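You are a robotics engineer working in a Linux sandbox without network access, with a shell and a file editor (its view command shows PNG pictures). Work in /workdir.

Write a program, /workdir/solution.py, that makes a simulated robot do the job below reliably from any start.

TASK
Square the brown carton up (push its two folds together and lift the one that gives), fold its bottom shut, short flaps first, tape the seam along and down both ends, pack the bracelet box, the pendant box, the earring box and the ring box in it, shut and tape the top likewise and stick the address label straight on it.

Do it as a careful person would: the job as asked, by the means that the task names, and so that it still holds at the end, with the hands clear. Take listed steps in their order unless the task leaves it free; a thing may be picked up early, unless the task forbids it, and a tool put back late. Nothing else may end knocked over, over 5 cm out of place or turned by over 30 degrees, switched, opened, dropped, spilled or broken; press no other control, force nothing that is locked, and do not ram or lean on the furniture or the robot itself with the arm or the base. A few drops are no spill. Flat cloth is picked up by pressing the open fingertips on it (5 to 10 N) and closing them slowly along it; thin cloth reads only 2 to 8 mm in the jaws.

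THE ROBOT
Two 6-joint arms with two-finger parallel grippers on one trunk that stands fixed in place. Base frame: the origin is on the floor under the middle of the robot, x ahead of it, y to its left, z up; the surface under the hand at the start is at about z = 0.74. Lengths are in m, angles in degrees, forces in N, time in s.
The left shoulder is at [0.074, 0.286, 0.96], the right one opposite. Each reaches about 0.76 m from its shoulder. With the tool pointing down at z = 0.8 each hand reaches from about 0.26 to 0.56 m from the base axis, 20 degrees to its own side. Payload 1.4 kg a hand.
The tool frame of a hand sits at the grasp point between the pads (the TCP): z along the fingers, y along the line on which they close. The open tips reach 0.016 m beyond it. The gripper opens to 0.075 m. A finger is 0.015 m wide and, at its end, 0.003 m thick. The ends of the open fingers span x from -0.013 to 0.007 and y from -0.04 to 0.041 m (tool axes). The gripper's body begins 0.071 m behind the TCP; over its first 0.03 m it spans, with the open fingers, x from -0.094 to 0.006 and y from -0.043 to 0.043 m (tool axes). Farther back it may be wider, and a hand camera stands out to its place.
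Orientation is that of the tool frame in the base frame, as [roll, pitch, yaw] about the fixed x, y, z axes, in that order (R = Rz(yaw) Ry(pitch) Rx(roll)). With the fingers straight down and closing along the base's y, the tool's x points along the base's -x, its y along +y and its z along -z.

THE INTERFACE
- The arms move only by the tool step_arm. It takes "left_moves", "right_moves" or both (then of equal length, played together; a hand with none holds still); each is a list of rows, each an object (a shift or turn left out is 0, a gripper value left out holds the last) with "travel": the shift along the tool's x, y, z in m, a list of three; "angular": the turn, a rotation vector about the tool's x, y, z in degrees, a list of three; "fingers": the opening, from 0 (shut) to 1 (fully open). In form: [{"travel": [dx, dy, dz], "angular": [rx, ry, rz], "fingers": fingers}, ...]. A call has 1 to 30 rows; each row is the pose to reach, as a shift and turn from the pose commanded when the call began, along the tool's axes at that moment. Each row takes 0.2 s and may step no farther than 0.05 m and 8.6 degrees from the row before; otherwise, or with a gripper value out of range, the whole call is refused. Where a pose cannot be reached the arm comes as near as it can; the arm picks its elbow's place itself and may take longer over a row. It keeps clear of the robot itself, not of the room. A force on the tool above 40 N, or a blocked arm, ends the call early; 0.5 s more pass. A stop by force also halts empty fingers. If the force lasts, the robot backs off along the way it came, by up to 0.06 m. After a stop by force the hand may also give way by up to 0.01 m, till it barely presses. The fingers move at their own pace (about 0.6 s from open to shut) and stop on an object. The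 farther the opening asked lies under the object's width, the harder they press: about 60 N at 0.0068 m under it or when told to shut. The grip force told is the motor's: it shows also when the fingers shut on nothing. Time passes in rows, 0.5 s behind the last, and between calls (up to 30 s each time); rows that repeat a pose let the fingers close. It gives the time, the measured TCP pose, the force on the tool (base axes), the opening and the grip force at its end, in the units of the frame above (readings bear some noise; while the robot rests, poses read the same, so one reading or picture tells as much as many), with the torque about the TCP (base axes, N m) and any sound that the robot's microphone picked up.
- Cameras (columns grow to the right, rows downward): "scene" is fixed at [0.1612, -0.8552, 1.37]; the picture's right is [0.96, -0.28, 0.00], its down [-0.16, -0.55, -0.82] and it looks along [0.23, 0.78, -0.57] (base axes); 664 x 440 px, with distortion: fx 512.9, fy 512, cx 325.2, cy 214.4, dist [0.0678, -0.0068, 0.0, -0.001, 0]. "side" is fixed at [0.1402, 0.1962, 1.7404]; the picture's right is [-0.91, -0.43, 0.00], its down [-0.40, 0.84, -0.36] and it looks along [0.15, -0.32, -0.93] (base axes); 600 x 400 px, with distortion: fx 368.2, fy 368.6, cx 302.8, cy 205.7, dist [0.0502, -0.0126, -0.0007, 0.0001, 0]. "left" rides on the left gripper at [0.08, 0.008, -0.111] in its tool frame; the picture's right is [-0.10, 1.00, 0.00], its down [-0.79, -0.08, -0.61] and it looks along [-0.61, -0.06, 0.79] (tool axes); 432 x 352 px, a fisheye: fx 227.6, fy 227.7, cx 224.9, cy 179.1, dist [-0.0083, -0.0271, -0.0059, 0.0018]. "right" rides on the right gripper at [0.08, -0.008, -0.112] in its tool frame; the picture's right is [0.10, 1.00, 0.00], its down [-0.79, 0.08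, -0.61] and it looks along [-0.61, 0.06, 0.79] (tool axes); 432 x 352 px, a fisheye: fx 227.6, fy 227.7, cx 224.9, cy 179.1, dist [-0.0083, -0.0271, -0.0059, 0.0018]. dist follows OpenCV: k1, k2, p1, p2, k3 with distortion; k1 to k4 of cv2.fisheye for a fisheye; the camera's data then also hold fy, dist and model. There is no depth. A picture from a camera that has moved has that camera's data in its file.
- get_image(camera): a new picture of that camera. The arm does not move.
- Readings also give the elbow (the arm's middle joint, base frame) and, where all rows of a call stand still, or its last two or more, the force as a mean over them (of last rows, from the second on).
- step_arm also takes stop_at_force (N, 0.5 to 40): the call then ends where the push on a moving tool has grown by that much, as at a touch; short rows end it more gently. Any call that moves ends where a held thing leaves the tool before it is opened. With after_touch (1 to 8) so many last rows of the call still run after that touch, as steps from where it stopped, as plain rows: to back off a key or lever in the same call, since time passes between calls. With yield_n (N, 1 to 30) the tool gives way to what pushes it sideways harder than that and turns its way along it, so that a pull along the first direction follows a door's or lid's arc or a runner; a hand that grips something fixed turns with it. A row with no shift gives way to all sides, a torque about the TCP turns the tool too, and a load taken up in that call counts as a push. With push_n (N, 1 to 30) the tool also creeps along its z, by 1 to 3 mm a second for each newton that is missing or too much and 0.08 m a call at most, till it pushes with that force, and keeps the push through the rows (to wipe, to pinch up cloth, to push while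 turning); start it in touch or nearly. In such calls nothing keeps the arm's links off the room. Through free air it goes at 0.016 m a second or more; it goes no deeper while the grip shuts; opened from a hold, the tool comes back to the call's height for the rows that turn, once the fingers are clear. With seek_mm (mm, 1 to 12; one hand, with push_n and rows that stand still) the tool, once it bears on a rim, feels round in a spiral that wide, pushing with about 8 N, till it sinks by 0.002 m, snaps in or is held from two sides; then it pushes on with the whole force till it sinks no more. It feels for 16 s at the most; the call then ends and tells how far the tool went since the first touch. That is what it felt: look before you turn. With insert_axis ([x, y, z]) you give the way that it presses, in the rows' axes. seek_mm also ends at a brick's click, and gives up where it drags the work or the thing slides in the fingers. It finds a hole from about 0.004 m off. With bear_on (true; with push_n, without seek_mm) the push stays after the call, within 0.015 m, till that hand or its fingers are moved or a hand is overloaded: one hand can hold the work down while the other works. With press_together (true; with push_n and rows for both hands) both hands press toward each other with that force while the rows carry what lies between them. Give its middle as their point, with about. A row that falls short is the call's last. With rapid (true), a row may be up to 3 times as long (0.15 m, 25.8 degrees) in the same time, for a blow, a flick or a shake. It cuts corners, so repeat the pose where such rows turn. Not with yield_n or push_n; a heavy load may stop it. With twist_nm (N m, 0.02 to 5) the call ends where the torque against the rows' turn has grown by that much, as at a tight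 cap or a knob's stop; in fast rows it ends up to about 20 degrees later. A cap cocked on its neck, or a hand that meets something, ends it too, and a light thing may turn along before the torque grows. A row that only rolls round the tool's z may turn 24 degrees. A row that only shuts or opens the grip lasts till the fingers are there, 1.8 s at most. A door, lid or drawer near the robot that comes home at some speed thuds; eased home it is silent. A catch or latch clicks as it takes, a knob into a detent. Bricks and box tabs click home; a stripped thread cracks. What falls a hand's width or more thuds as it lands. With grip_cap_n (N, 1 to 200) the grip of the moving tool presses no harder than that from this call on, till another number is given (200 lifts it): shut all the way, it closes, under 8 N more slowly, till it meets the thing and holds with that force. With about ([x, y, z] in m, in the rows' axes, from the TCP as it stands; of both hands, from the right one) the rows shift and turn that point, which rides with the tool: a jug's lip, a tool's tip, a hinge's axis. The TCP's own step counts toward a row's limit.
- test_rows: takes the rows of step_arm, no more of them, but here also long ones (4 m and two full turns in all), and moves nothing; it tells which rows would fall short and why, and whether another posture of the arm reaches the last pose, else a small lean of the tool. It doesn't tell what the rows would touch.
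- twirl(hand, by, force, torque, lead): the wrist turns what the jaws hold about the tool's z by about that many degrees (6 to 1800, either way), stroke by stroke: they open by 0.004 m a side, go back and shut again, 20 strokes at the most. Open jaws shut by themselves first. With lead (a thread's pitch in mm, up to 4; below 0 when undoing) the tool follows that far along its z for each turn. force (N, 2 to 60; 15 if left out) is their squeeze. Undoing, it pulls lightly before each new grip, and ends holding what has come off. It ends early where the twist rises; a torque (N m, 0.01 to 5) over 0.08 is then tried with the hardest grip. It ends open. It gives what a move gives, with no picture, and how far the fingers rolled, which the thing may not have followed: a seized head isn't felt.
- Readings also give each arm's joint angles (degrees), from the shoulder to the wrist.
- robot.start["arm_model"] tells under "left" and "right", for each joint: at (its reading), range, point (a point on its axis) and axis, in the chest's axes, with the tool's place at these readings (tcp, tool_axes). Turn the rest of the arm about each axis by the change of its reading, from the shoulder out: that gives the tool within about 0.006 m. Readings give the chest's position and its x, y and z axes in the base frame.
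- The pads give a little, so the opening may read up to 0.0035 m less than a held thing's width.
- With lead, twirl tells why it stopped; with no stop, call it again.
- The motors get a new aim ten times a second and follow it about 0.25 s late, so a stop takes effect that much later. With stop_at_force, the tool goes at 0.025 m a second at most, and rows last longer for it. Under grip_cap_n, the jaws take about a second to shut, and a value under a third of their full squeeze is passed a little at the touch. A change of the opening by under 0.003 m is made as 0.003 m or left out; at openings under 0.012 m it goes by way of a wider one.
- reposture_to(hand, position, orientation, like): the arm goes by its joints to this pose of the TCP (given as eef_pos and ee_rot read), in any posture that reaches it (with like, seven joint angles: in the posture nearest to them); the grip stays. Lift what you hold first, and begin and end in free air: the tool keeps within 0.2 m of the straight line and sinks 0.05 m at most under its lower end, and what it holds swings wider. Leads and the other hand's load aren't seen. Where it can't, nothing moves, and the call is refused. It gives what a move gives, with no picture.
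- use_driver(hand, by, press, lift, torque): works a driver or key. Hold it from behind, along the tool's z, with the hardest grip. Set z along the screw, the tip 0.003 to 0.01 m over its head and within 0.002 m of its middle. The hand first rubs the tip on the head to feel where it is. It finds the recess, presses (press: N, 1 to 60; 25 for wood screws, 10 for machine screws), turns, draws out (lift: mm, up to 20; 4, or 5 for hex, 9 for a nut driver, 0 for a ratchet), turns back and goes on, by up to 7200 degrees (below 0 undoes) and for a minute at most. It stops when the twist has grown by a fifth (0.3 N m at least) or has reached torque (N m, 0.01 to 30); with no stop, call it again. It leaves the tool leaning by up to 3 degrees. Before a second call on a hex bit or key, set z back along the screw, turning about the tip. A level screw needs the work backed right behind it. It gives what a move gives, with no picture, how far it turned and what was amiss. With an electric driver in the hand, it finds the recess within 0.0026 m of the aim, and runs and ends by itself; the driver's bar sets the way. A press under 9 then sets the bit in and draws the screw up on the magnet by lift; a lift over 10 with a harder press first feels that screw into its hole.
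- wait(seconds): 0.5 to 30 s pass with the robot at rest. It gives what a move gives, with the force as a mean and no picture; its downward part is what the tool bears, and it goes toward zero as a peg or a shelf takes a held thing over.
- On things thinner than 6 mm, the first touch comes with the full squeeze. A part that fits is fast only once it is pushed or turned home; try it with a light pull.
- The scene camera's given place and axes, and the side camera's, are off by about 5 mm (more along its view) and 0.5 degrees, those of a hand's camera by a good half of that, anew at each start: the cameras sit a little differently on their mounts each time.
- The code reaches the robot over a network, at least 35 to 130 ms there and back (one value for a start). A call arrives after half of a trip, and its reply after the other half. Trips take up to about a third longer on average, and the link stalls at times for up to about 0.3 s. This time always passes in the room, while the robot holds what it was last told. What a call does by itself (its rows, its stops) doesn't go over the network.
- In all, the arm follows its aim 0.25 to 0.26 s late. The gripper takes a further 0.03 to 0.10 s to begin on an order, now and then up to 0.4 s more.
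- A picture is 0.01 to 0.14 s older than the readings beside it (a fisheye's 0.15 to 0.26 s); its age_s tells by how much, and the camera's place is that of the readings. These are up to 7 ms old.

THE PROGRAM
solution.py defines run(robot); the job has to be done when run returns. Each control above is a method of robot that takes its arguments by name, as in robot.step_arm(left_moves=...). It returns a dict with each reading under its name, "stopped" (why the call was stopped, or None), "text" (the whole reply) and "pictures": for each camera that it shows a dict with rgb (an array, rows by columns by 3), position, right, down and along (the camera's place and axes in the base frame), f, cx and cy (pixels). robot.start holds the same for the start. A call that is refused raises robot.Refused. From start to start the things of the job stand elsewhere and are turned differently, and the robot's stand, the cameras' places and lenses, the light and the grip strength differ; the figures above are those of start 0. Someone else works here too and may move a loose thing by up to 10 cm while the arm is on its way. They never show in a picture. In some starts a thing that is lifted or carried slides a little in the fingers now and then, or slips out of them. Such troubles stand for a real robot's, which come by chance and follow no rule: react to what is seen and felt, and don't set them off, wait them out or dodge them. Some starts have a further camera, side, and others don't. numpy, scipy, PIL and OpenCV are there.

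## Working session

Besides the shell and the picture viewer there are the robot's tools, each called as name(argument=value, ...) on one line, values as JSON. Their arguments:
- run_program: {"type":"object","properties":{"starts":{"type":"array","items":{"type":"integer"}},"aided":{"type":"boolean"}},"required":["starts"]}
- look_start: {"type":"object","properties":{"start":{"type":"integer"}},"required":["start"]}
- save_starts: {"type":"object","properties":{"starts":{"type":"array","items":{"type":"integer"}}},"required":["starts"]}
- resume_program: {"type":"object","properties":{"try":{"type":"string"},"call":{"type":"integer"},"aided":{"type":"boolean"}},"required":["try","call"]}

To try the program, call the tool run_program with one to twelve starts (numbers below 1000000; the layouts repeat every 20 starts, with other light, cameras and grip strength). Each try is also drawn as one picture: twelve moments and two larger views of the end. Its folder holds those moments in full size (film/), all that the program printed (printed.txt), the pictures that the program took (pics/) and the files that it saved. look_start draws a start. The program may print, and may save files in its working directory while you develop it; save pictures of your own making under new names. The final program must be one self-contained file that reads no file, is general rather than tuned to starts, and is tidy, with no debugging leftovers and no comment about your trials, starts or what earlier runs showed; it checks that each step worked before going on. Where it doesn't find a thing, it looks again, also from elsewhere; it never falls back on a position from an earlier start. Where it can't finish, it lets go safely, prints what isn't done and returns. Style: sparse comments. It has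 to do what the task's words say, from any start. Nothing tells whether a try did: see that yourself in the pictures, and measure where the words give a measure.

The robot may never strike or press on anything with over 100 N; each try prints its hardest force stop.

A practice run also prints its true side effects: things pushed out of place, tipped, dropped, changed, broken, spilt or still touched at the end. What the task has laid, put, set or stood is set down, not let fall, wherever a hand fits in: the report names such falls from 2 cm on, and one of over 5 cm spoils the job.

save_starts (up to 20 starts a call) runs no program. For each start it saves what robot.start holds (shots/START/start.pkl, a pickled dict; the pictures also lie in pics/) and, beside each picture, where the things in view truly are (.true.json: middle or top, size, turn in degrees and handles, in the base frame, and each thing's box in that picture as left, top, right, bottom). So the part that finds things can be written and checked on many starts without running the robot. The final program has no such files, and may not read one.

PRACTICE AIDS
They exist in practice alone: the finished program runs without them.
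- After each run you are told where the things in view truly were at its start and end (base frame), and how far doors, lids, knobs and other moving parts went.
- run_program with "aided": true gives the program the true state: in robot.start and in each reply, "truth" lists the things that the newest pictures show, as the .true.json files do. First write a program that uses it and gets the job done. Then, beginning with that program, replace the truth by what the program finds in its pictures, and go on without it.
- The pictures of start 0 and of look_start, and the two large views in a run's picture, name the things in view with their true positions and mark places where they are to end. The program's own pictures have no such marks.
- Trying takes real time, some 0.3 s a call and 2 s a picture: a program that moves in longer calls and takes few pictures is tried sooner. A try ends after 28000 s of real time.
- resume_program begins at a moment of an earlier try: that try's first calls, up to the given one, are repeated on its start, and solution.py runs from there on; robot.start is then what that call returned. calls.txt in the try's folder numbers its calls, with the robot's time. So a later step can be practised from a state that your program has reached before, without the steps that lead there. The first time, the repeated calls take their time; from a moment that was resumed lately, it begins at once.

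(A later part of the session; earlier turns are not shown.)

```bash
cd /workdir && cat mk.sh && wc src/*.py && cat src/base.py src/arms.py
```

```text
#!/bin/bash
# mk.sh part... : concatenates src parts into solution.py
cd /workdir; : > solution.py
for p in "$@"; do cat src/$p.py >> solution.py; echo >> solution.py; done
python3 -m py_compile solution.py
  163   996  8488 src/arms.py
  196  1152  8020 src/base.py
   17   161   937 src/carton.py
  149   711  6045 src/dev.py
  131   993  7184 src/folding.py
  160  1018  7993 src/packing.py
  144   886  6907 src/room.py
   57   381  3086 src/survey.py
   98   716  5152 src/taping.py
  118   867  6561 src/turning.py
  160   952  7458 src/vision.py
   25    70  1407 src/x.py
   19    52  1167 src/y.py
 1437  8955 70405 total
import numpy as np
import cv2
from scipy.optimize import least_squares
from scipy.sparse.csgraph import dijkstra
from scipy.spatial.transform import Rotation as Rot

TABLE = 0.74
X, Y, Z = np.eye(3)
HANDS = ('left', 'right')
STIFFNESS = np.array([95.0, 95.0, 95.0, 29.0, 14.0, 13.0])
PLAY = np.array([0.15, 0.1, 0.0, 0.2, 0.3, 0.35])
DRAG = np.array([[0.5, 0.97, 0.87, 0.93, 0.9, 0.85], [0.45, 1.25, 1.17, 1.0, 0.87, 0.75]])


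class Failed(Exception):
    pass


def vec(*a):
    return np.array(a, float)


def unit(v):
    return np.asarray(v, float) / np.linalg.norm(v)


def turn(axis, deg):
    return Rot.from_rotvec(unit(axis) * np.radians(deg)).as_matrix()


def rotvec(R):
    return Rot.from_matrix(R).as_rotvec(degrees=True)


def wrap(a, period=360.0):
    return (a + period / 2) % period - period / 2


def frame(R=np.eye(3), p=(0, 0, 0)):
    T = np.eye(4)
    T[:3, :3], T[:3, 3] = R, p
    return T


def inv(T):
    return frame(T[:3, :3].T, -T[:3, :3].T @ T[:3, 3])


def at(T, pts):
    return np.asarray(pts, float) @ T[:3, :3].T + T[:3, 3]


def shifted(T, d):
    return frame(T[:3, :3], T[:3, 3] + d)


def tool(p, z, x):
    """Tool pose with the fingers along z and the camera side towards x."""
    z = unit(z)
    x = unit(np.asarray(x, float) - z * np.dot(x, z))
    return frame(np.column_stack([x, np.cross(z, x), z]), p)


def down(p, yaw=0.0):
    return tool(p, -Z, turn(Z, yaw) @ -X)


def blend(A, B, s):
    w = Rot.from_matrix(A[:3, :3].T @ B[:3, :3]).as_rotvec()
    return frame(A[:3, :3] @ Rot.from_rotvec(w * s).as_matrix(), A[:3, 3] + s * (B[:3, 3] - A[:3, 3]))


def apart(A, B):
    return np.linalg.norm(A[:3, 3] - B[:3, 3]), np.linalg.norm(rotvec(A[:3, :3].T @ B[:3, :3]))


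class Kinematics:
    JOINTS = [0, 1, 3, 4, 5, 6]

    def __init__(self, model, chest):
        pick = lambda key: np.array(model[key], float)[self.JOINTS]
        self.q0, self.limits = pick('at'), pick('range')
        self.points = pick('point') + chest
        self.axes = np.array([unit(a) for a in pick('axis')])
        axes = Rot.from_matrix(np.array(model['tool_axes']).T).as_matrix()
        self.tcp = frame(axes, np.array(model['tcp']) + chest)
        self.cross = [np.cross(np.eye(3), a) for a in self.axes]
        level = vec(0, 0, 90, 0, 90, 0)
        p, T = self.joint_places(level), self.forward(level)
        self.shoulder, self.upper, self.fore, self.neck = p[1] - p[0], p[2, 2] - p[1, 2], p[3] - p[2], p[4, 0] - p[3, 0]
        self.hand = (T[:3, 3] - p[3] - self.neck * X) @ T[:3, :3]

    def chain(self, q):
        T, links = np.eye(4), []
        for K, p, a in zip(self.cross, self.points, np.radians(q - self.q0)):
            R = np.eye(3) + np.sin(a) * K + (1 - np.cos(a)) * K @ K
            T = T @ frame(R, p - R @ p)
            links.append(T)
        return links

    def forward(self, q):
        return self.chain(q)[-1] @ self.tcp

    def joint_places(self, q):
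        return np.array([at(L, p) for L, p in zip(self.chain(q), self.points)])

    def jacobian(self, q):
        links = self.chain(q)
        T = links[-1] @ self.tcp
        axes = np.array([L[:3, :3] @ a for L, a in zip(links, self.axes)])
        points = np.array([at(L, p) for L, p in zip(links, self.points)])
        return T, np.vstack([np.cross(axes, T[:3, 3] - points).T, axes.T])

    def posed(self, q):
        """Tool poses, and the places of shoulder, elbow, wrist bend and wrist, for joint angles of any leading shape."""
        q, side = np.radians(q)[..., None], self.axes[0, 2]
        bearing, lean, yaw, roll = side * q[..., 0, :], q[..., 1, :], side * (np.pi / 2 - q[..., 4, :]), side * q[..., 5, :]
        fore = lean + q[..., 2, :] - np.pi / 2
        pitch = fore + q[..., 3, :]
        out = X * np.cos(bearing) + Y * np.sin(bearing)
        along = lambda t: out * np.cos(t) - Z * np.sin(t)
        over = lambda t: along(t - np.pi / 2)
        shoulder = self.points[0] + out * self.shoulder[0] + Z * self.shoulder[2]
        elbow = shoulder + self.upper * over(lean)
        bend = elbow + self.fore[0] * along(fore) + self.fore[2] * over(fore)
        wrist = bend + self.neck * along(pitch)
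        z = along(pitch) * np.cos(yaw) + np.cross(Z, out) * np.sin(yaw)
        x = -over(pitch) * np.cos(roll) - np.cross(z, over(pitch)) * np.sin(roll)
        T = np.zeros(z.shape[:-1] + (4, 4))
        T[..., :3, :], T[..., 3, 3] = np.stack([x, np.cross(z, x), z, wrist + self.hand[0] * x + self.hand[2] * z], -1), 1
        links = [shoulder, elbow, bend - self.fore[0] * along(fore), bend, wrist, wrist + 0.05 * over(pitch)]
        return T, np.stack(links, -2)

    def solve(self, T, offset=0.0):
        """Joint angles for poses (any leading shape), and how many degrees are left to the nearest joint limit."""
        x, z = T[..., :3, 0], T[..., :3, 2]
        wrist = T[..., :3, 3] - self.hand[0] * x - self.hand[2] * z - self.points[0]
        bearing = np.arctan2(wrist[..., 1], wrist[..., 0])
        c, s = np.cos(bearing), np.sin(bearing)
        out, across = c * z[..., 0] + s * z[..., 1], c * z[..., 1] - s * z[..., 0]
        pitch, yaw = np.arctan2(-z[..., 2], out), np.arcsin(np.clip(across, -1, 1))
        up = np.stack([c * np.sin(pitch), s * np.sin(pitch), np.cos(pitch)], -1)
        roll = np.arctan2((T[..., :3, 1] * up).sum(-1), -(x * up).sum(-1))
        r = np.hypot(wrist[..., 0], wrist[..., 1]) - self.neck * np.cos(pitch) - self.shoulder[0]
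        h = wrist[..., 2] + self.neck * np.sin(pitch) - self.shoulder[2]
        a, b = self.upper, np.hypot(self.fore[0], self.fore[2])
        stretch = (r * r + h * h - a * a - b * b) / (2 * a * b)
        bend = np.arccos(np.clip(stretch, -1, 1))
        lean = np.arctan2(r, h) - np.arctan2(b * np.sin(bend), a + b * np.cos(bend))
        elbow = bend + np.arctan2(self.fore[2], self.fore[0])
        side = self.axes[0, 2]
        q = np.degrees(np.stack([side * bearing, lean, elbow, pitch - lean - elbow + np.pi / 2,
                                 np.pi / 2 - side * yaw, side * roll], -1))
        room = np.minimum(q - offset - self.limits[:, 0], self.limits[:, 1] - q + offset).min(-1)
        return q, np.minimum(room, (0.96 - stretch) * 100)


class View:
    """One picture with its camera model; T is the camera's pose (right, down, along)."""

    def __init__(self, pic):
        self.rgb = np.ascontiguousarray(pic['rgb'])
        R = np.column_stack([pic['right'], pic['down'], pic['along']])
        self.T = frame(Rot.from_matrix(R).as_matrix(), pic['position'])
        self.f = vec(pic['f'], pic.get('fy', pic['f']))
        self.c = vec(pic['cx'], pic['cy'])
        self.dist = np.array(pic.get('dist', np.zeros(5)), float)
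        self.fisheye = pic.get('model') == 'fisheye'

    def project(self, pts, T=None):
        p = at(inv(self.T if T is None else T), pts)
        k = self.dist
        if self.fisheye:
            r = np.maximum(np.hypot(p[..., 0], p[..., 1]), 1e-9)
            t = np.minimum(np.arctan2(r, p[..., 2]), 1.35)
            s = t * t
            xy = p[..., :2] * (t * (1 + s * (k[0] + s * (k[1] + s * (k[2] + s * k[3])))) / r)[..., None]
        else:
            x, y = (p[..., i] / np.maximum(p[..., 2], 1e-3) for i in (0, 1))
            s = np.minimum(x * x + y * y, 2.0)
            g = 1 + s * (k[0] + s * (k[1] + s * k[4]))
            xy = np.stack([x * g + 2 * k[2] * x * y + k[3] * (s + 2 * x * x),
                           y * g + 2 * k[3] * x * y + k[2] * (s + 2 * y * y)], -1)
        return xy * self.f + self.c

    def rays(self, px):
        xy = ((np.asarray(px, float) - self.c) / self.f).reshape(-1, 1, 2)
        undo = cv2.fisheye.undistortPoints if self.fisheye else cv2.undistortPoints
        xy = undo(xy, np.eye(3), self.dist).reshape(-1, 2)
        d = np.column_stack([xy, np.ones(len(xy))]) @ self.T[:3, :3].T
        return d / np.linalg.norm(d, axis=1, keepdims=True)

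    def on_level(self, px, z):
        d = self.rays(px)
        return self.T[:3, 3] + d * ((z - self.T[2, 3]) / d[:, 2:])

class Arms:
    """Moves the hands by true poses, making up for the joints' offsets, friction and softness."""

    def __init__(self, robot):
        self.robot, self.reply = robot, robot.start
        start = robot.start
        self.kin = {h: Kinematics(start['arm_model'][h], vec(*start['chest position'])) for h in HANDS}
        self.offset = {h: np.zeros(6) for h in HANDS}
        self.mount = {h: inv(self.read(h)) @ View(start['pictures'][h]).T for h in HANDS}
        self.fixed = {c: View(p).T for c, p in start['pictures'].items() if c not in HANDS}
        self.given = {**self.mount, **self.fixed}
        self.drag = {h: DRAG.copy() for h in HANDS}
        self.heading = {h: np.zeros(6) for h in HANDS}
        self.load = dict.fromkeys(HANDS, (0.0, Z))
        self.sent, self.aim, self.push, self.trim = {}, {}, {}, {}
        for hand in HANDS:
            self.rest(hand)

    def rest(self, hand):
        self.sent[hand] = self.read(hand)
        self.aim[hand] = self.joints(hand)
        self.push[hand] = np.zeros(6)
        self.trim[hand] = np.zeros(6)

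    def read(self, hand):
        R = Rot.from_euler('xyz', self.reply[hand + '_ee_rot'], degrees=True).as_matrix()
        return frame(R, self.reply[hand + '_eef_pos'])

    def motors(self, hand):
        return np.array(self.reply[hand + '_joint angles'])[Kinematics.JOINTS]

    def joints(self, hand):
        return self.motors(hand) + self.offset[hand] - PLAY * self.heading[hand]

    def pose(self, hand):
        return self.kin[hand].forward(self.joints(hand))

    def told(self, hand):
        return self.kin[hand].forward(self.aim[hand])

    def width(self, hand):
        return self.reply[hand + '_grip_width']

    def force(self, hand):
        return vec(*self.reply[hand + '_ft_force'])

    def look(self, camera):
        view = View(self.robot.get_image(camera=camera)['pictures'][camera])
        view.name = camera
        view.T = self.pose(camera) @ self.mount[camera] if camera in HANDS else self.fixed[camera]
        view.hands = {h: (self.joints(h), self.width(h)) for h in HANDS}
        return view

    def wait(self, seconds=0.5):
        self.reply = self.robot.wait(seconds=seconds)

    def solve(self, hand, goal):
        return self.kin[hand].solve(goal, self.offset[hand])

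    def commands(self, hand, path, push):
        """For each point of a joint path: the point, the joints' headings and the pose to ask of the motors."""
        kin, heading, reached, out = self.kin[hand], self.heading[hand], self.joints(hand), []
        for i, q in enumerate(path):
            moving = np.abs(q - reached) > 0.15
            heading, reached = np.where(moving, np.sign(q - reached), heading), np.where(moving, q, reached)
            self.trim[hand] = self.trim[hand] * np.exp(-np.abs(q - (path[i - 1] if i else self.aim[hand])).max() / 25)
            wrench = self.push[hand] + (push - self.push[hand]) * (i + 1) / len(path)
            T, J = kin.jacobian(q)
            weight, centre = self.load[hand]
            wrench = wrench + weight * np.r_[Z, np.cross(T[:3, :3] @ centre, Z)]
            motor = q - self.offset[hand] + self.trim[hand] + np.degrees(J.T @ wrench / STIFFNESS)
            motor += heading * (PLAY + np.where(heading > 0, *self.drag[hand]))
            out.append((q, heading, kin.forward(np.clip(motor, kin.limits[:, 0] + 0.5, kin.limits[:, 1] - 0.5))))
        self.push[hand] = push
        return out

    def play(self, paths, fingers=None, push=None, **options):
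        """Runs lists of joint angles, one a row; returns why the motion stopped, or None."""
        n = max(len(p) for p in paths.values())
        push = {h: np.r_[push[h], 0, 0, 0][:6] if push and h in push else self.push[h] for h in paths}
        plan = {h: self.commands(h, p + p[-1:] * (n - len(p)), push[h]) for h, p in paths.items()}
        rows, last = [], dict(self.sent)
        for i in range(n):
            parts = 1 + int(max(max(apart(last[h], plan[h][i][2]) / vec(0.048, 8.2)) for h in paths))
            rows += [{h: (*plan[h][i][:2], blend(last[h], plan[h][i][2], (k + 1) / parts)) for h in paths}
                     for k in range(parts)]
            last = {h: plan[h][i][2] for h in paths}
        while rows:
            count = len(rows) if len(rows) <= 30 else min(30, len(rows) - 6)
            count = next((i for i in range(1, count) for h in paths if apart(self.sent[h], rows[i][h][2])[1] > 160), count)
            now, rows = rows[:count], rows[count:]
            moves = {}
            for hand in paths:
                steps = [inv(self.sent[hand]) @ row[hand][2] for row in now]
                moves[hand + '_moves'] = [{'travel': D[:3, 3].tolist(), 'angular': rotvec(D[:3, :3]).tolist()}
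                                          for D in steps]
                if fingers and hand in fingers:
                    moves[hand + '_moves'][0]['fingers'] = float(np.clip(fingers[hand] / 0.075, 0, 1))
            self.reply = self.robot.step_arm(**moves, **options)
            for hand in paths:
                self.aim[hand], self.heading[hand], self.sent[hand] = now[-1][hand]
            stop = self.reply['stopped'] or next((k for k in self.reply if 'out of reach' in k), None)
            if stop:
                for hand in paths:
                    self.rest(hand)
                raise Failed(stop)
        return None

    def learn(self, hand, rate=0.25):
        """Refines the joints' friction from where a move through free air has ended."""
        error = np.clip((self.aim[hand] - self.joints(hand)) * self.heading[hand], -0.6, 0.6)
        self.drag[hand] += rate * error * np.array([self.heading[hand] > 0, self.heading[hand] < 0])

    def correct(self, *hands):
        """Carries what the last move through free air fell short by into the following moves."""
        for hand in hands:
            self.trim[hand] = self.trim[hand] + 0.8 * np.clip(self.aim[hand] - self.joints(hand), -2, 2)

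    def settle(self, *hands, within=0.003):
        """Brings hands in free air nearer to where they were told to be."""
        for _ in range(3):
            off = [h for h in hands if apart(self.pose(h), self.told(h))[0] > within]
            if off:
                self.correct(*off)
                self.play({h: [self.aim[h]] * 2 for h in off})

    def go(self, speed=0.2, spin=35.0, fingers=None, hold=0, **options):
        """Moves one or both hands through waypoints, side by side, at speed (m/s) and spin (deg/s)."""
        ways = {h: options.pop(h) for h in HANDS if h in options}
        ways = {h: [self.told(h)] + (list(w) if isinstance(w, list) else [w]) for h, w in ways.items()}
        legs = max(len(w) for w in ways.values()) - 1
        ways = {h: w + w[-1:] * (legs + 1 - len(w)) for h, w in ways.items()}
        cost = [max(max(apart(w[i], w[i + 1]) / vec(speed, spin)) for w in ways.values()) / 0.2 + 1e-6
                for i in range(legs)]
        ends = np.r_[0, np.cumsum(cost)]
        marks = np.interp(np.linspace(0, ends[-1], int(np.ceil(ends[-1])) + 1)[1:], ends, np.arange(legs + 1))
        index = np.minimum(marks.astype(int), legs - 1)
        paths = {}
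        for hand, w in ways.items():
            path, room = self.solve(hand, np.array([blend(w[i], w[i + 1], s - i) for i, s in zip(index, marks)]))
            if room.min() < 0:
                print('MISS', hand, round(room.min(), 1), np.round(path[room.argmin()]))
            paths[hand] = list(path) + [path[-1]] * hold
        if fingers is not None and not isinstance(fingers, dict):
            fingers = dict.fromkeys(ways, fingers)
        return self.play(paths, fingers, **options)

    def swing(self, rate=40.0, fingers=None, hold=0, **goals):
        """Moves straight in joint space to joint angles, or through a list of them."""
        paths = {}
        for hand, way in goals.items():
            path = [self.aim[hand]]
            for q in way if isinstance(way, list) else [way]:
                n = 1 + int(np.abs((q - path[-1]) * vec(1.3, 1.3, 1, 1, 1, 0.8)).max() / rate / 0.2)
                path += list(np.linspace(path[-1], q, n + 1)[1:])
            paths[hand] = path[1:] + path[-1:] * hold
        if fingers is not None and not isinstance(fingers, dict):
            fingers = dict.fromkeys(goals, fingers)
        return self.play(paths, fingers)

    def grip(self, hand, opening, **options):
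        return self.play({hand: [self.aim[hand]]}, {hand: opening}, **options)
```

```bash
cd /workdir && cat src/vision.py src/survey.py src/room.py
```

```text
def bilinear(image, px):
    m = px.astype(np.float32)
    return cv2.remap(image, m[..., 0], m[..., 1], cv2.INTER_LINEAR, borderMode=cv2.BORDER_CONSTANT, borderValue=np.nan)


def nudge(T, d):
    """T shifted by d[:3] (m) and turned by d[3:] (degrees) about its own origin."""
    return frame(Rot.from_rotvec(d[3:], degrees=True).as_matrix() @ T[:3, :3], T[:3, 3] + d[:3])


def block(x, y, z):
    return np.array([(a, b, c) for a in x for b in y for c in z], float)


def hand_shape(opening):
    """Convex pieces of a hand in its tool frame."""
    pieces = [block((-0.094, 0.007), (-0.045, 0.045), (-0.1, -0.071)),
              block((-0.075, -0.014), (-0.03, 0.03), (-0.21, -0.1)),
              block((0.068, 0.103), (-0.02, 0.02), (-0.142, -0.105)),
              block((-0.015, 0.07), (-0.012, 0.012), (-0.145, -0.125))]
    for side in (-1, 1):
        y = lambda thick: side * (opening / 2 + vec(0, thick))
        pieces.append(np.vstack([block((-0.006, 0.007), y(0.003), (0.016,)), block((-0.056, 0.007), y(0.028), (-0.05,))]))
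        pieces.append(block((-0.094, 0.007), side * (opening / 2 + vec(-0.015, 0.028)), (-0.072, -0.05)))
    return pieces


def silhouette(view, pieces, grow=0):
    mask = np.zeros(view.rgb.shape[:2], np.uint8)
    for piece in pieces:
        s = np.linspace(0, 1, 5)[:, None, None, None]
        pts = (s * piece[:, None] + (1 - s) * piece[None]).reshape(-1, 3)
        local = at(inv(view.T), pts)
        pts = pts[local[:, 2] > 0.25 * np.linalg.norm(local, axis=1)]
        if len(pts) > 2:
            cv2.fillConvexPoly(mask, cv2.convexHull(np.round(view.project(pts)).astype(np.int32)), 1)
    return cv2.dilate(mask, np.ones((2 * grow + 1,) * 2, np.uint8)) > 0


def robot_mask(arms, view):
    """Pixels that the robot hides, or that lie outside a fisheye's circle."""
    pieces = []
    for hand, (q, opening) in view.hands.items():
        kin = arms.kin[hand]
        if hand == view.name:
            shape = hand_shape(opening)
            pieces += [at(view.T @ inv(arms.mount[hand]), p) for p in shape[:2] + shape[4:]]
            continue
        pieces += [at(kin.forward(q), p) for p in hand_shape(opening)]
        joints = kin.joint_places(q)
        cube = block(*[(-0.042, 0.042)] * 3)
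        pieces += [np.vstack([a + cube, b + cube]) for a, b in zip(joints, joints[1:])]
    mask = silhouette(view, pieces, 4)
    if view.fisheye:
        v, u = np.indices(mask.shape)
        mask |= np.hypot((u - view.c[0]) / view.f[0], (v - view.c[1]) / view.f[1]) > 0.97
    return mask


def brownness(arms, view):
    rgb = cv2.GaussianBlur(view.rgb.astype(np.float32), (0, 0), 0.6)
    image = rgb[..., 0] - rgb[..., 2]
    image[robot_mask(arms, view)] = np.nan
    return image


def samples(segments, step=0.006):
    pts, dirs = [], []
    for p, q in np.asarray(segments, float):
        n = max(1, int(np.linalg.norm(q - p) / step))
        pts.append(p + np.outer((np.arange(n) + 0.5) / n, q - p))
        dirs.append(np.tile(unit(q - p), (n, 1)))
    return np.vstack(pts), np.vstack(dirs)


def find_edges(image, px, normals, reach):
    """Where the image falls most steeply along each normal, and by how much."""
    s = np.arange(-reach - 1, reach + 1.01, 0.5)
    profile = bilinear(image, px[:, None] + normals[:, None] * s[None, :, None])
    fall = np.nan_to_num(profile[:, :-4] - profile[:, 4:])
    k, i = np.clip(fall.argmax(1), 1, fall.shape[1] - 2), np.arange(len(px))
    a, b, c = fall[i, k - 1], fall[i, k], fall[i, k + 1]
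    shift = s[k + 2] + 0.25 * np.clip((a - c) / np.minimum(a - 2 * b + c, -1e-6), -2, 2)
    return px + normals * shift[:, None], b * (a != 0) * (c != 0)


def locate_camera(view, image, pts, dirs, reaches=(30, 20, 12, 7, 4, 3)):
    """Corrects a camera's pose from a known anticlockwise outline; returns it, its information and the share found."""
    d, scale = np.zeros(6), vec(0.02, 0.02, 0.02, 5, 5, 5)
    for reach in reaches:
        px = view.project(pts, nudge(view.T, d))
        t = view.project(pts + 0.001 * dirs, nudge(view.T, d)) - px
        normals = np.column_stack([-t[:, 1], t[:, 0]]) / np.linalg.norm(t, axis=1, keepdims=True)
        found, strength = find_edges(image, px, normals, reach)
        ok = strength > max(3, 0.3 * np.percentile(strength, 80))
        miss = lambda d: np.r_[((view.project(pts[ok], nudge(view.T, d)) - found[ok]) * normals[ok]).sum(1), 0.5 * d / scale]
        fit = least_squares(miss, d, loss='soft_l1' if reach > 7 else 'cauchy', f_scale=max(reach / 8, 0.5),
                            x_scale=scale, max_nfev=15)
        d = fit.x
    return nudge(view.T, d), fit.jac.T @ fit.jac, np.sum(np.abs(fit.fun[:-6]) < 1) / len(pts)


def flat_outline():
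    corners = [(-0.0975, -0.119), (0.2385, -0.119), (0.2385, -0.05), (0.2415, -0.046), (0.2415, 0.046), (0.2385, 0.05),
               (0.2385, 0.119), (-0.0975, 0.119), (-0.0975, 0.05), (-0.1005, 0.044), (-0.1005, -0.044), (-0.0975, -0.05)]
    segments = [((*p, 0), (*q, 0)) for p, q in zip(corners, corners[1:] + corners[:1]) if np.hypot(*np.subtract(p, q)) > 0.02]
    pts, dirs = samples(segments)
    pts[:, 2] = np.interp(pts[:, 0], (-0.1, 0.04), (0.0065, 0.0115))
    return pts, dirs


def on_table(x, y, yaw):
    return frame(turn(Z, yaw), (x, y, TABLE))


def yaw_of(T):
    return np.degrees(np.arctan2(T[1, 0], T[0, 0]))


def twist(A, B):
    return np.r_[A[:3, 3] - B[:3, 3], rotvec(A[:3, :3] @ B[:3, :3].T)]


def calibrate(arms, sightings, flat):
    """Joint offsets, camera places and the flat carton's pose that best explain the cameras' poses relative to it."""
    names = list(HANDS) + list(arms.fixed)
    spread = np.r_[0.05, 0.05, 10, [0.7, 0.7, 0.7, 3, 3, 3] * 2, [0.002] * 3 + [0.3] * 3, [0.002] * 3 + [0.3] * 3,
                   ([0.005] * 3 + [0.5] * 3) * len(arms.fixed)]
    weights = []
    for name, q, _, information in sightings:
        noise = np.linalg.inv(information) * 2 + np.diag(vec(0.001, 0.001, 0.001, 0.1, 0.1, 0.1) ** 2)
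        if name in HANDS:
            T, J = arms.kin[name].jacobian(q)
            J[:3] += np.cross(J[3:].T, T[:3, :3] @ arms.mount[name][:3, 3]).T
            J[:3] *= np.pi / 180
            noise += J @ np.diag(vec(0.1, 0.15, 0.15, 0.3, 0.3, 0.5) ** 2) @ J.T
        weights.append(np.linalg.cholesky(np.linalg.inv(noise)).T)

    def unpack(x):
        x = x * spread
        cameras = {n: nudge(arms.given[n], x[15 + 6 * i:21 + 6 * i]) for i, n in enumerate(names)}
        return on_table(*(x[:3] + (*flat[:2, 3], yaw_of(flat)))), dict(left=x[3:9], right=x[9:15]), cameras

    def miss(x):
        carton, offset, cameras = unpack(x)
        errors = []
        for (name, q, seen, _), W in zip(sightings, weights):
            T = arms.kin[name].forward(q + offset[name]) @ cameras[name] if name in HANDS else cameras[name]
            errors.append(W @ twist(T, carton @ seen))
        return np.r_[np.concatenate(errors), x]

    rough = least_squares(miss, np.zeros(len(spread)), loss='soft_l1', f_scale=2.0, max_nfev=6)
    fit = least_squares(miss, rough.x, loss='cauchy', f_scale=3.0, max_nfev=20)
    flat, offset, cameras = unpack(fit.x)
    for hand in HANDS:
        arms.aim[hand] = arms.aim[hand] + offset[hand] - arms.offset[hand]
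        arms.offset[hand], arms.mount[hand] = offset[hand], cameras[hand]
    arms.fixed = {c: cameras[c] for c in arms.fixed}
    return flat, np.sqrt((fit.fun[:6 * len(sightings)].reshape(-1, 6) ** 2).mean(1))


HAND_POINTS = np.vstack(hand_shape(0.075))


def survey_postures(arms, hand, flat, count=7):
    """Varied postures, high above the table, from which the hand's camera sees the flat carton."""
    kin, side = arms.kin[hand], 1 if hand == 'left' else -1
    view = View(arms.robot.start['pictures'][hand])
    view.name, view.hands, view.T = hand, {hand: (None, 0.075)}, arms.mount[hand]
    hidden = robot_mask(arms, view)
    rim = at(flat, flat_outline()[0][::6])
    bearing = rim.mean(0) - kin.points[0]
    bearing = -side * np.degrees(np.arctan2(bearing[1], bearing[0]))
    rng, good = np.random.default_rng(0), []
    for _ in range(2500):
        q = rng.uniform((bearing - 35, -5, 50, 15, 50, -85), (bearing + 15, 55, 120, 82, 130, 85))
        T = kin.forward(q)
        pts = at(T, HAND_POINTS)
        if not 0.875 < pts[:, 2].min() < 0.97 or pts[:, 0].min() < 0.17 or pts[:, 0].max() > flat[0, 3] + 0.17:
            continue
        u, v = view.project(rim, T @ arms.mount[hand]).astype(int).T
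        inside = (u > 15) & (u < hidden.shape[1] - 15) & (v > 15) & (v < hidden.shape[0] - 15)
        seen = np.sum(~hidden[v[inside], u[inside]]) / len(rim)
        good.append((seen - 0.5 * np.linalg.norm(at(T, arms.mount[hand][:3, 3]) - rim.mean(0)), q))
    pool = np.array([q for _, q in sorted(good, key=lambda g: -g[0])[:max(count, len(good) // 5)]])
    chosen = [pool[0]]
    for _ in range(count - 1):
        gap = np.min([np.linalg.norm((pool - q) / vec(15, 20, 25, 20, 20, 50), axis=1) for q in chosen], axis=0)
        chosen.append(pool[gap.argmax()])
    return sorted(chosen, key=lambda q: q[5])


def survey(arms, flat):
    """Calibrates arms and cameras on the flat carton; returns its pose."""
    arms.swing(left=PARK, right=PARK, fingers=0.075)
    views = [arms.look(camera) for camera in arms.fixed]
    for hand in HANDS:
        for q in survey_postures(arms, hand, flat):
            arms.swing(**{hand: q}, hold=1)
            views.append(arms.look(hand))
            arms.learn(hand)
        arms.swing(**{hand: PARK})
    images = [brownness(arms, view) for view in views]
    readings = [v.hands[v.name][0] - arms.offset[v.name] if v.name in HANDS else None for v in views]
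    pts, dirs = flat_outline()
    for reaches, least in (((30, 20, 12, 7, 4, 3), 0.6), ((12, 7, 4, 3), 0.5)):
        sightings = []
        for view, image, q in zip(views, images, readings):
            name = view.name
            view.T = arms.fixed[name] if q is None else arms.kin[name].forward(q + arms.offset[name]) @ arms.mount[name]
            T, information, share = locate_camera(view, image, at(flat, pts), dirs @ flat[:3, :3].T, reaches)
            print(name, round(share, 2), np.round(twist(T, view.T) * vec(1e3, 1e3, 1e3, 1, 1, 1), 1))
            if share > least and apart(T, view.T)[0] < 0.05:
                sightings.append((name, q, inv(flat) @ T, information))
        flat, misfit = calibrate(arms, sightings, flat)
        print('misfit', np.round(misfit, 1), '\noffset', arms.offset, '\nflat', flat[:3, 3], yaw_of(flat))
    return flat
def skin(pieces, step=0.02):
    """Points along the edges of convex pieces."""
    pts = []
    for piece in pieces:
        for i, p in enumerate(piece):
            for j in (i ^ 1, i ^ 2, i ^ 4):
                if i < j:
                    pts += list(np.linspace(p, piece[j], 2 + int(np.linalg.norm(piece[j] - p) / step)))
    pts = np.array(pts)
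    return pts[np.unique(np.round(pts / (0.5 * step)), axis=0, return_index=True)[1]]


def solid(T, *size):
    return inv(T), vec(*size) / 2


def around(T, pts):
    """The block in the axes of T that holds some points given in them."""
    return solid(T @ frame(p=(pts.min(0) + pts.max(0)) / 2), *np.ptp(pts, axis=0))


def gap_to(pts, solids):
    """Signed distance from points (any leading shape) to the nearest of some blocks."""
    gap = np.full(pts.shape[:-1], 1.0)
    for T, half in solids:
        d = np.abs(at(T, pts)) - half
        gap = np.minimum(gap, np.sqrt((np.maximum(d, 0) ** 2).sum(-1)) + np.minimum(d.max(-1), 0))
    return gap


def carried(T, pts):
    return pts @ np.swapaxes(T[..., :3, :3], -1, -2) + T[..., None, :3, 3]


PLATFORM = solid(frame(p=(-0.04, 0, 0.43)), 0.43, 1.0, 0.89)
TABLETOP = solid(frame(p=(0.6, 0, TABLE - 0.05)), 1.0, 2.0, 0.1)
SKINS = {w: skin(hand_shape(w)) for w in (0.0, 0.03, 0.055, 0.075)}
PARK = vec(-20, 0, 100, 72, 90, 0)


def hand_skin(opening, behind=-1.0):
    pts = SKINS[min(SKINS, key=lambda w: abs(w - opening))]
    return pts[pts[:, 2] < -behind]


def arm_balls(links):
    """Centres of balls, 0.04 in radius, along the forearm and round the wrist."""
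    forearm = [links[..., 2, :] + s * (links[..., 3, :] - links[..., 2, :]) for s in (0, 0.25, 0.5, 0.75)]
    return np.concatenate([np.stack(forearm, -2), links[..., 3:, :]], -2)


def other(hand):
    return HANDS[1 - HANDS.index(hand)]


class Room:
    """What is known to stand where, and ways for the arms between it."""

    def __init__(self, arms):
        self.arms, self.things = arms, {}
        self.held = {hand: np.zeros((0, 3)) for hand in HANDS}

    def solids(self, *skip):
        return [s for name, group in self.things.items() if name not in skip for s in group]

    def arm(self, hand, q=None, opening=None):
        """Blocks round an arm and what it holds."""
        T, links = self.arms.kin[hand].posed(self.arms.aim[hand] if q is None else q)
        pieces = hand_shape(self.arms.width(hand) if opening is None else opening)
        blocks = [around(T, p) for p in pieces + [self.held[hand]] if len(p)]
        for i, j in ((0, 1), (2, 3), (3, 4), (4, 5)):
            link = links[j] - links[i]
            blocks.append(solid(tool((links[i] + links[j]) / 2, link, Y + 0.3 * X), 0.07, 0.07, np.linalg.norm(link) + 0.07))
        return blocks

    def gaps(self, hand, q, opening, solids, work=(), behind=0.02):
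        """Room (m) at joint angles: to limits, robot, solids, and, but for the fingertips, to table and work."""
        kin = self.arms.kin[hand]
        T, links = kin.posed(q)
        motors = q - self.arms.offset[hand]
        slack = np.minimum(motors - kin.limits[:, 0], kin.limits[:, 1] - motors).min(-1)
        whole, rest = np.vstack([hand_skin(opening), self.held[hand]]), hand_skin(opening, behind)
        return np.min([slack / 250, gap_to(carried(T, whole), solids).min(-1),
                       gap_to(carried(kin.posed(motors)[0], hand_skin(opening)), [PLATFORM]).min(-1) + 0.005,
                       gap_to(carried(T, rest), [TABLETOP, *work]).min(-1),
                       gap_to(arm_balls(links), [TABLETOP, *solids, *work]).min(-1) - 0.04,
                       gap_to(arm_balls(links), [PLATFORM]).min(-1) - 0.025], axis=0)

    def ease(self, hand, T, opening, solids, work=(), behind=0.02):
        """As gaps, for poses; those out of reach are not looked into."""
        q, slack = self.arms.solve(hand, T)
        gap = slack / 250
        gap[slack > 0] = np.minimum(gap[slack > 0], self.gaps(hand, q[slack > 0], opening, solids, work, behind))
        return gap

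    def route(self, hand, goal, opening, margin=0.035):
        """Joint angles to pass on a short way to goal that keeps off everything."""
        arms, start = self.arms, self.arms.aim[hand]
        solids = self.solids() + self.arm(other(hand)) + [TABLETOP]
        ends = arms.kin[hand].posed(np.array([start, goal]))[0]
        moves = [(up * Z - back * T[:3, 2], T) for T in ends for up, back in ((0.05, 0), (0.12, 0), (0.2, 0), (0, 0.05), (0.06, 0.08))]
        near, slack = arms.solve(hand, np.array([shifted(T, d) for d, T in moves]))
        rng = np.random.default_rng(0)
        mix = rng.uniform(0, 1, (120, 1)) * (goal - start) + start + rng.normal(0, 1, (120, 6)) * (12, 14, 14, 20, 12, 12) - (0, 15, 0, 10, 0, 0)
        nodes = np.vstack([near[slack > 1], PARK, mix])
        nodes = np.vstack([start, goal, nodes[self.gaps(hand, nodes, opening, solids) > 0.01][:45]])
        weight = vec(1.3, 1.3, 1, 0.7, 0.7, 0.4)
        cost = np.linalg.norm((nodes[:, None] - nodes) * weight, axis=-1) + 8
        tight = np.minimum(self.gaps(hand, nodes[:2], opening, solids), margin) - 0.003
        known = {}
        for _ in range(250):
            before = dijkstra(cost, indices=1, return_predecessors=True)[1]
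            way = [0]
            for _ in nodes:
                if way[-1] != 1:
                    way.append(before[way[-1]])
            fresh = [(i, j) for i, j in zip(way, way[1:]) if (min(i, j), max(i, j)) not in known]
            if not fresh:
                break
            for i, j in fresh:
                q = np.linspace(nodes[i], nodes[j], 3 + int(cost[i, j] / 4))
                away = np.linalg.norm((q[:, None] - nodes[:2]) * weight, axis=-1)
                short = np.minimum(margin, (tight + away / 1500).min(1)) - self.gaps(hand, q, opening, solids)
                known[min(i, j), max(i, j)] = short.max()
                cost[i, j] = cost[j, i] = cost[i, j] + 20000 * max(short.max(), 0)
        worst = max(known.get((min(i, j), max(i, j)), 1.0) for i, j in zip(way, way[1:]))
        print('   route', hand, len(way), len(known), round(worst, 3), np.round(tight, 3))
        if worst > margin - 0.005:
            raise Failed(f'the {hand} arm finds no free way')
        return list(nodes[way[1:]])

    def travel(self, hand, goal, fingers=None, rate=45.0):
        """Takes an arm through free air to a pose or to joint angles."""
        arms = self.arms
        q = goal if goal.ndim == 1 else arms.solve(hand, goal)[0]
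        opening = max(arms.width(hand), fingers or 0)
        stop = arms.swing(rate, fingers, **{hand: self.route(hand, q, opening)})
        if stop:
            raise Failed(f'the {hand} arm was stopped on its way: {stop}')

    def park(self, *hands):
        for hand in hands or HANDS:
            if np.abs(self.arms.aim[hand] - PARK).max() > 3:
                self.travel(hand, PARK)
```

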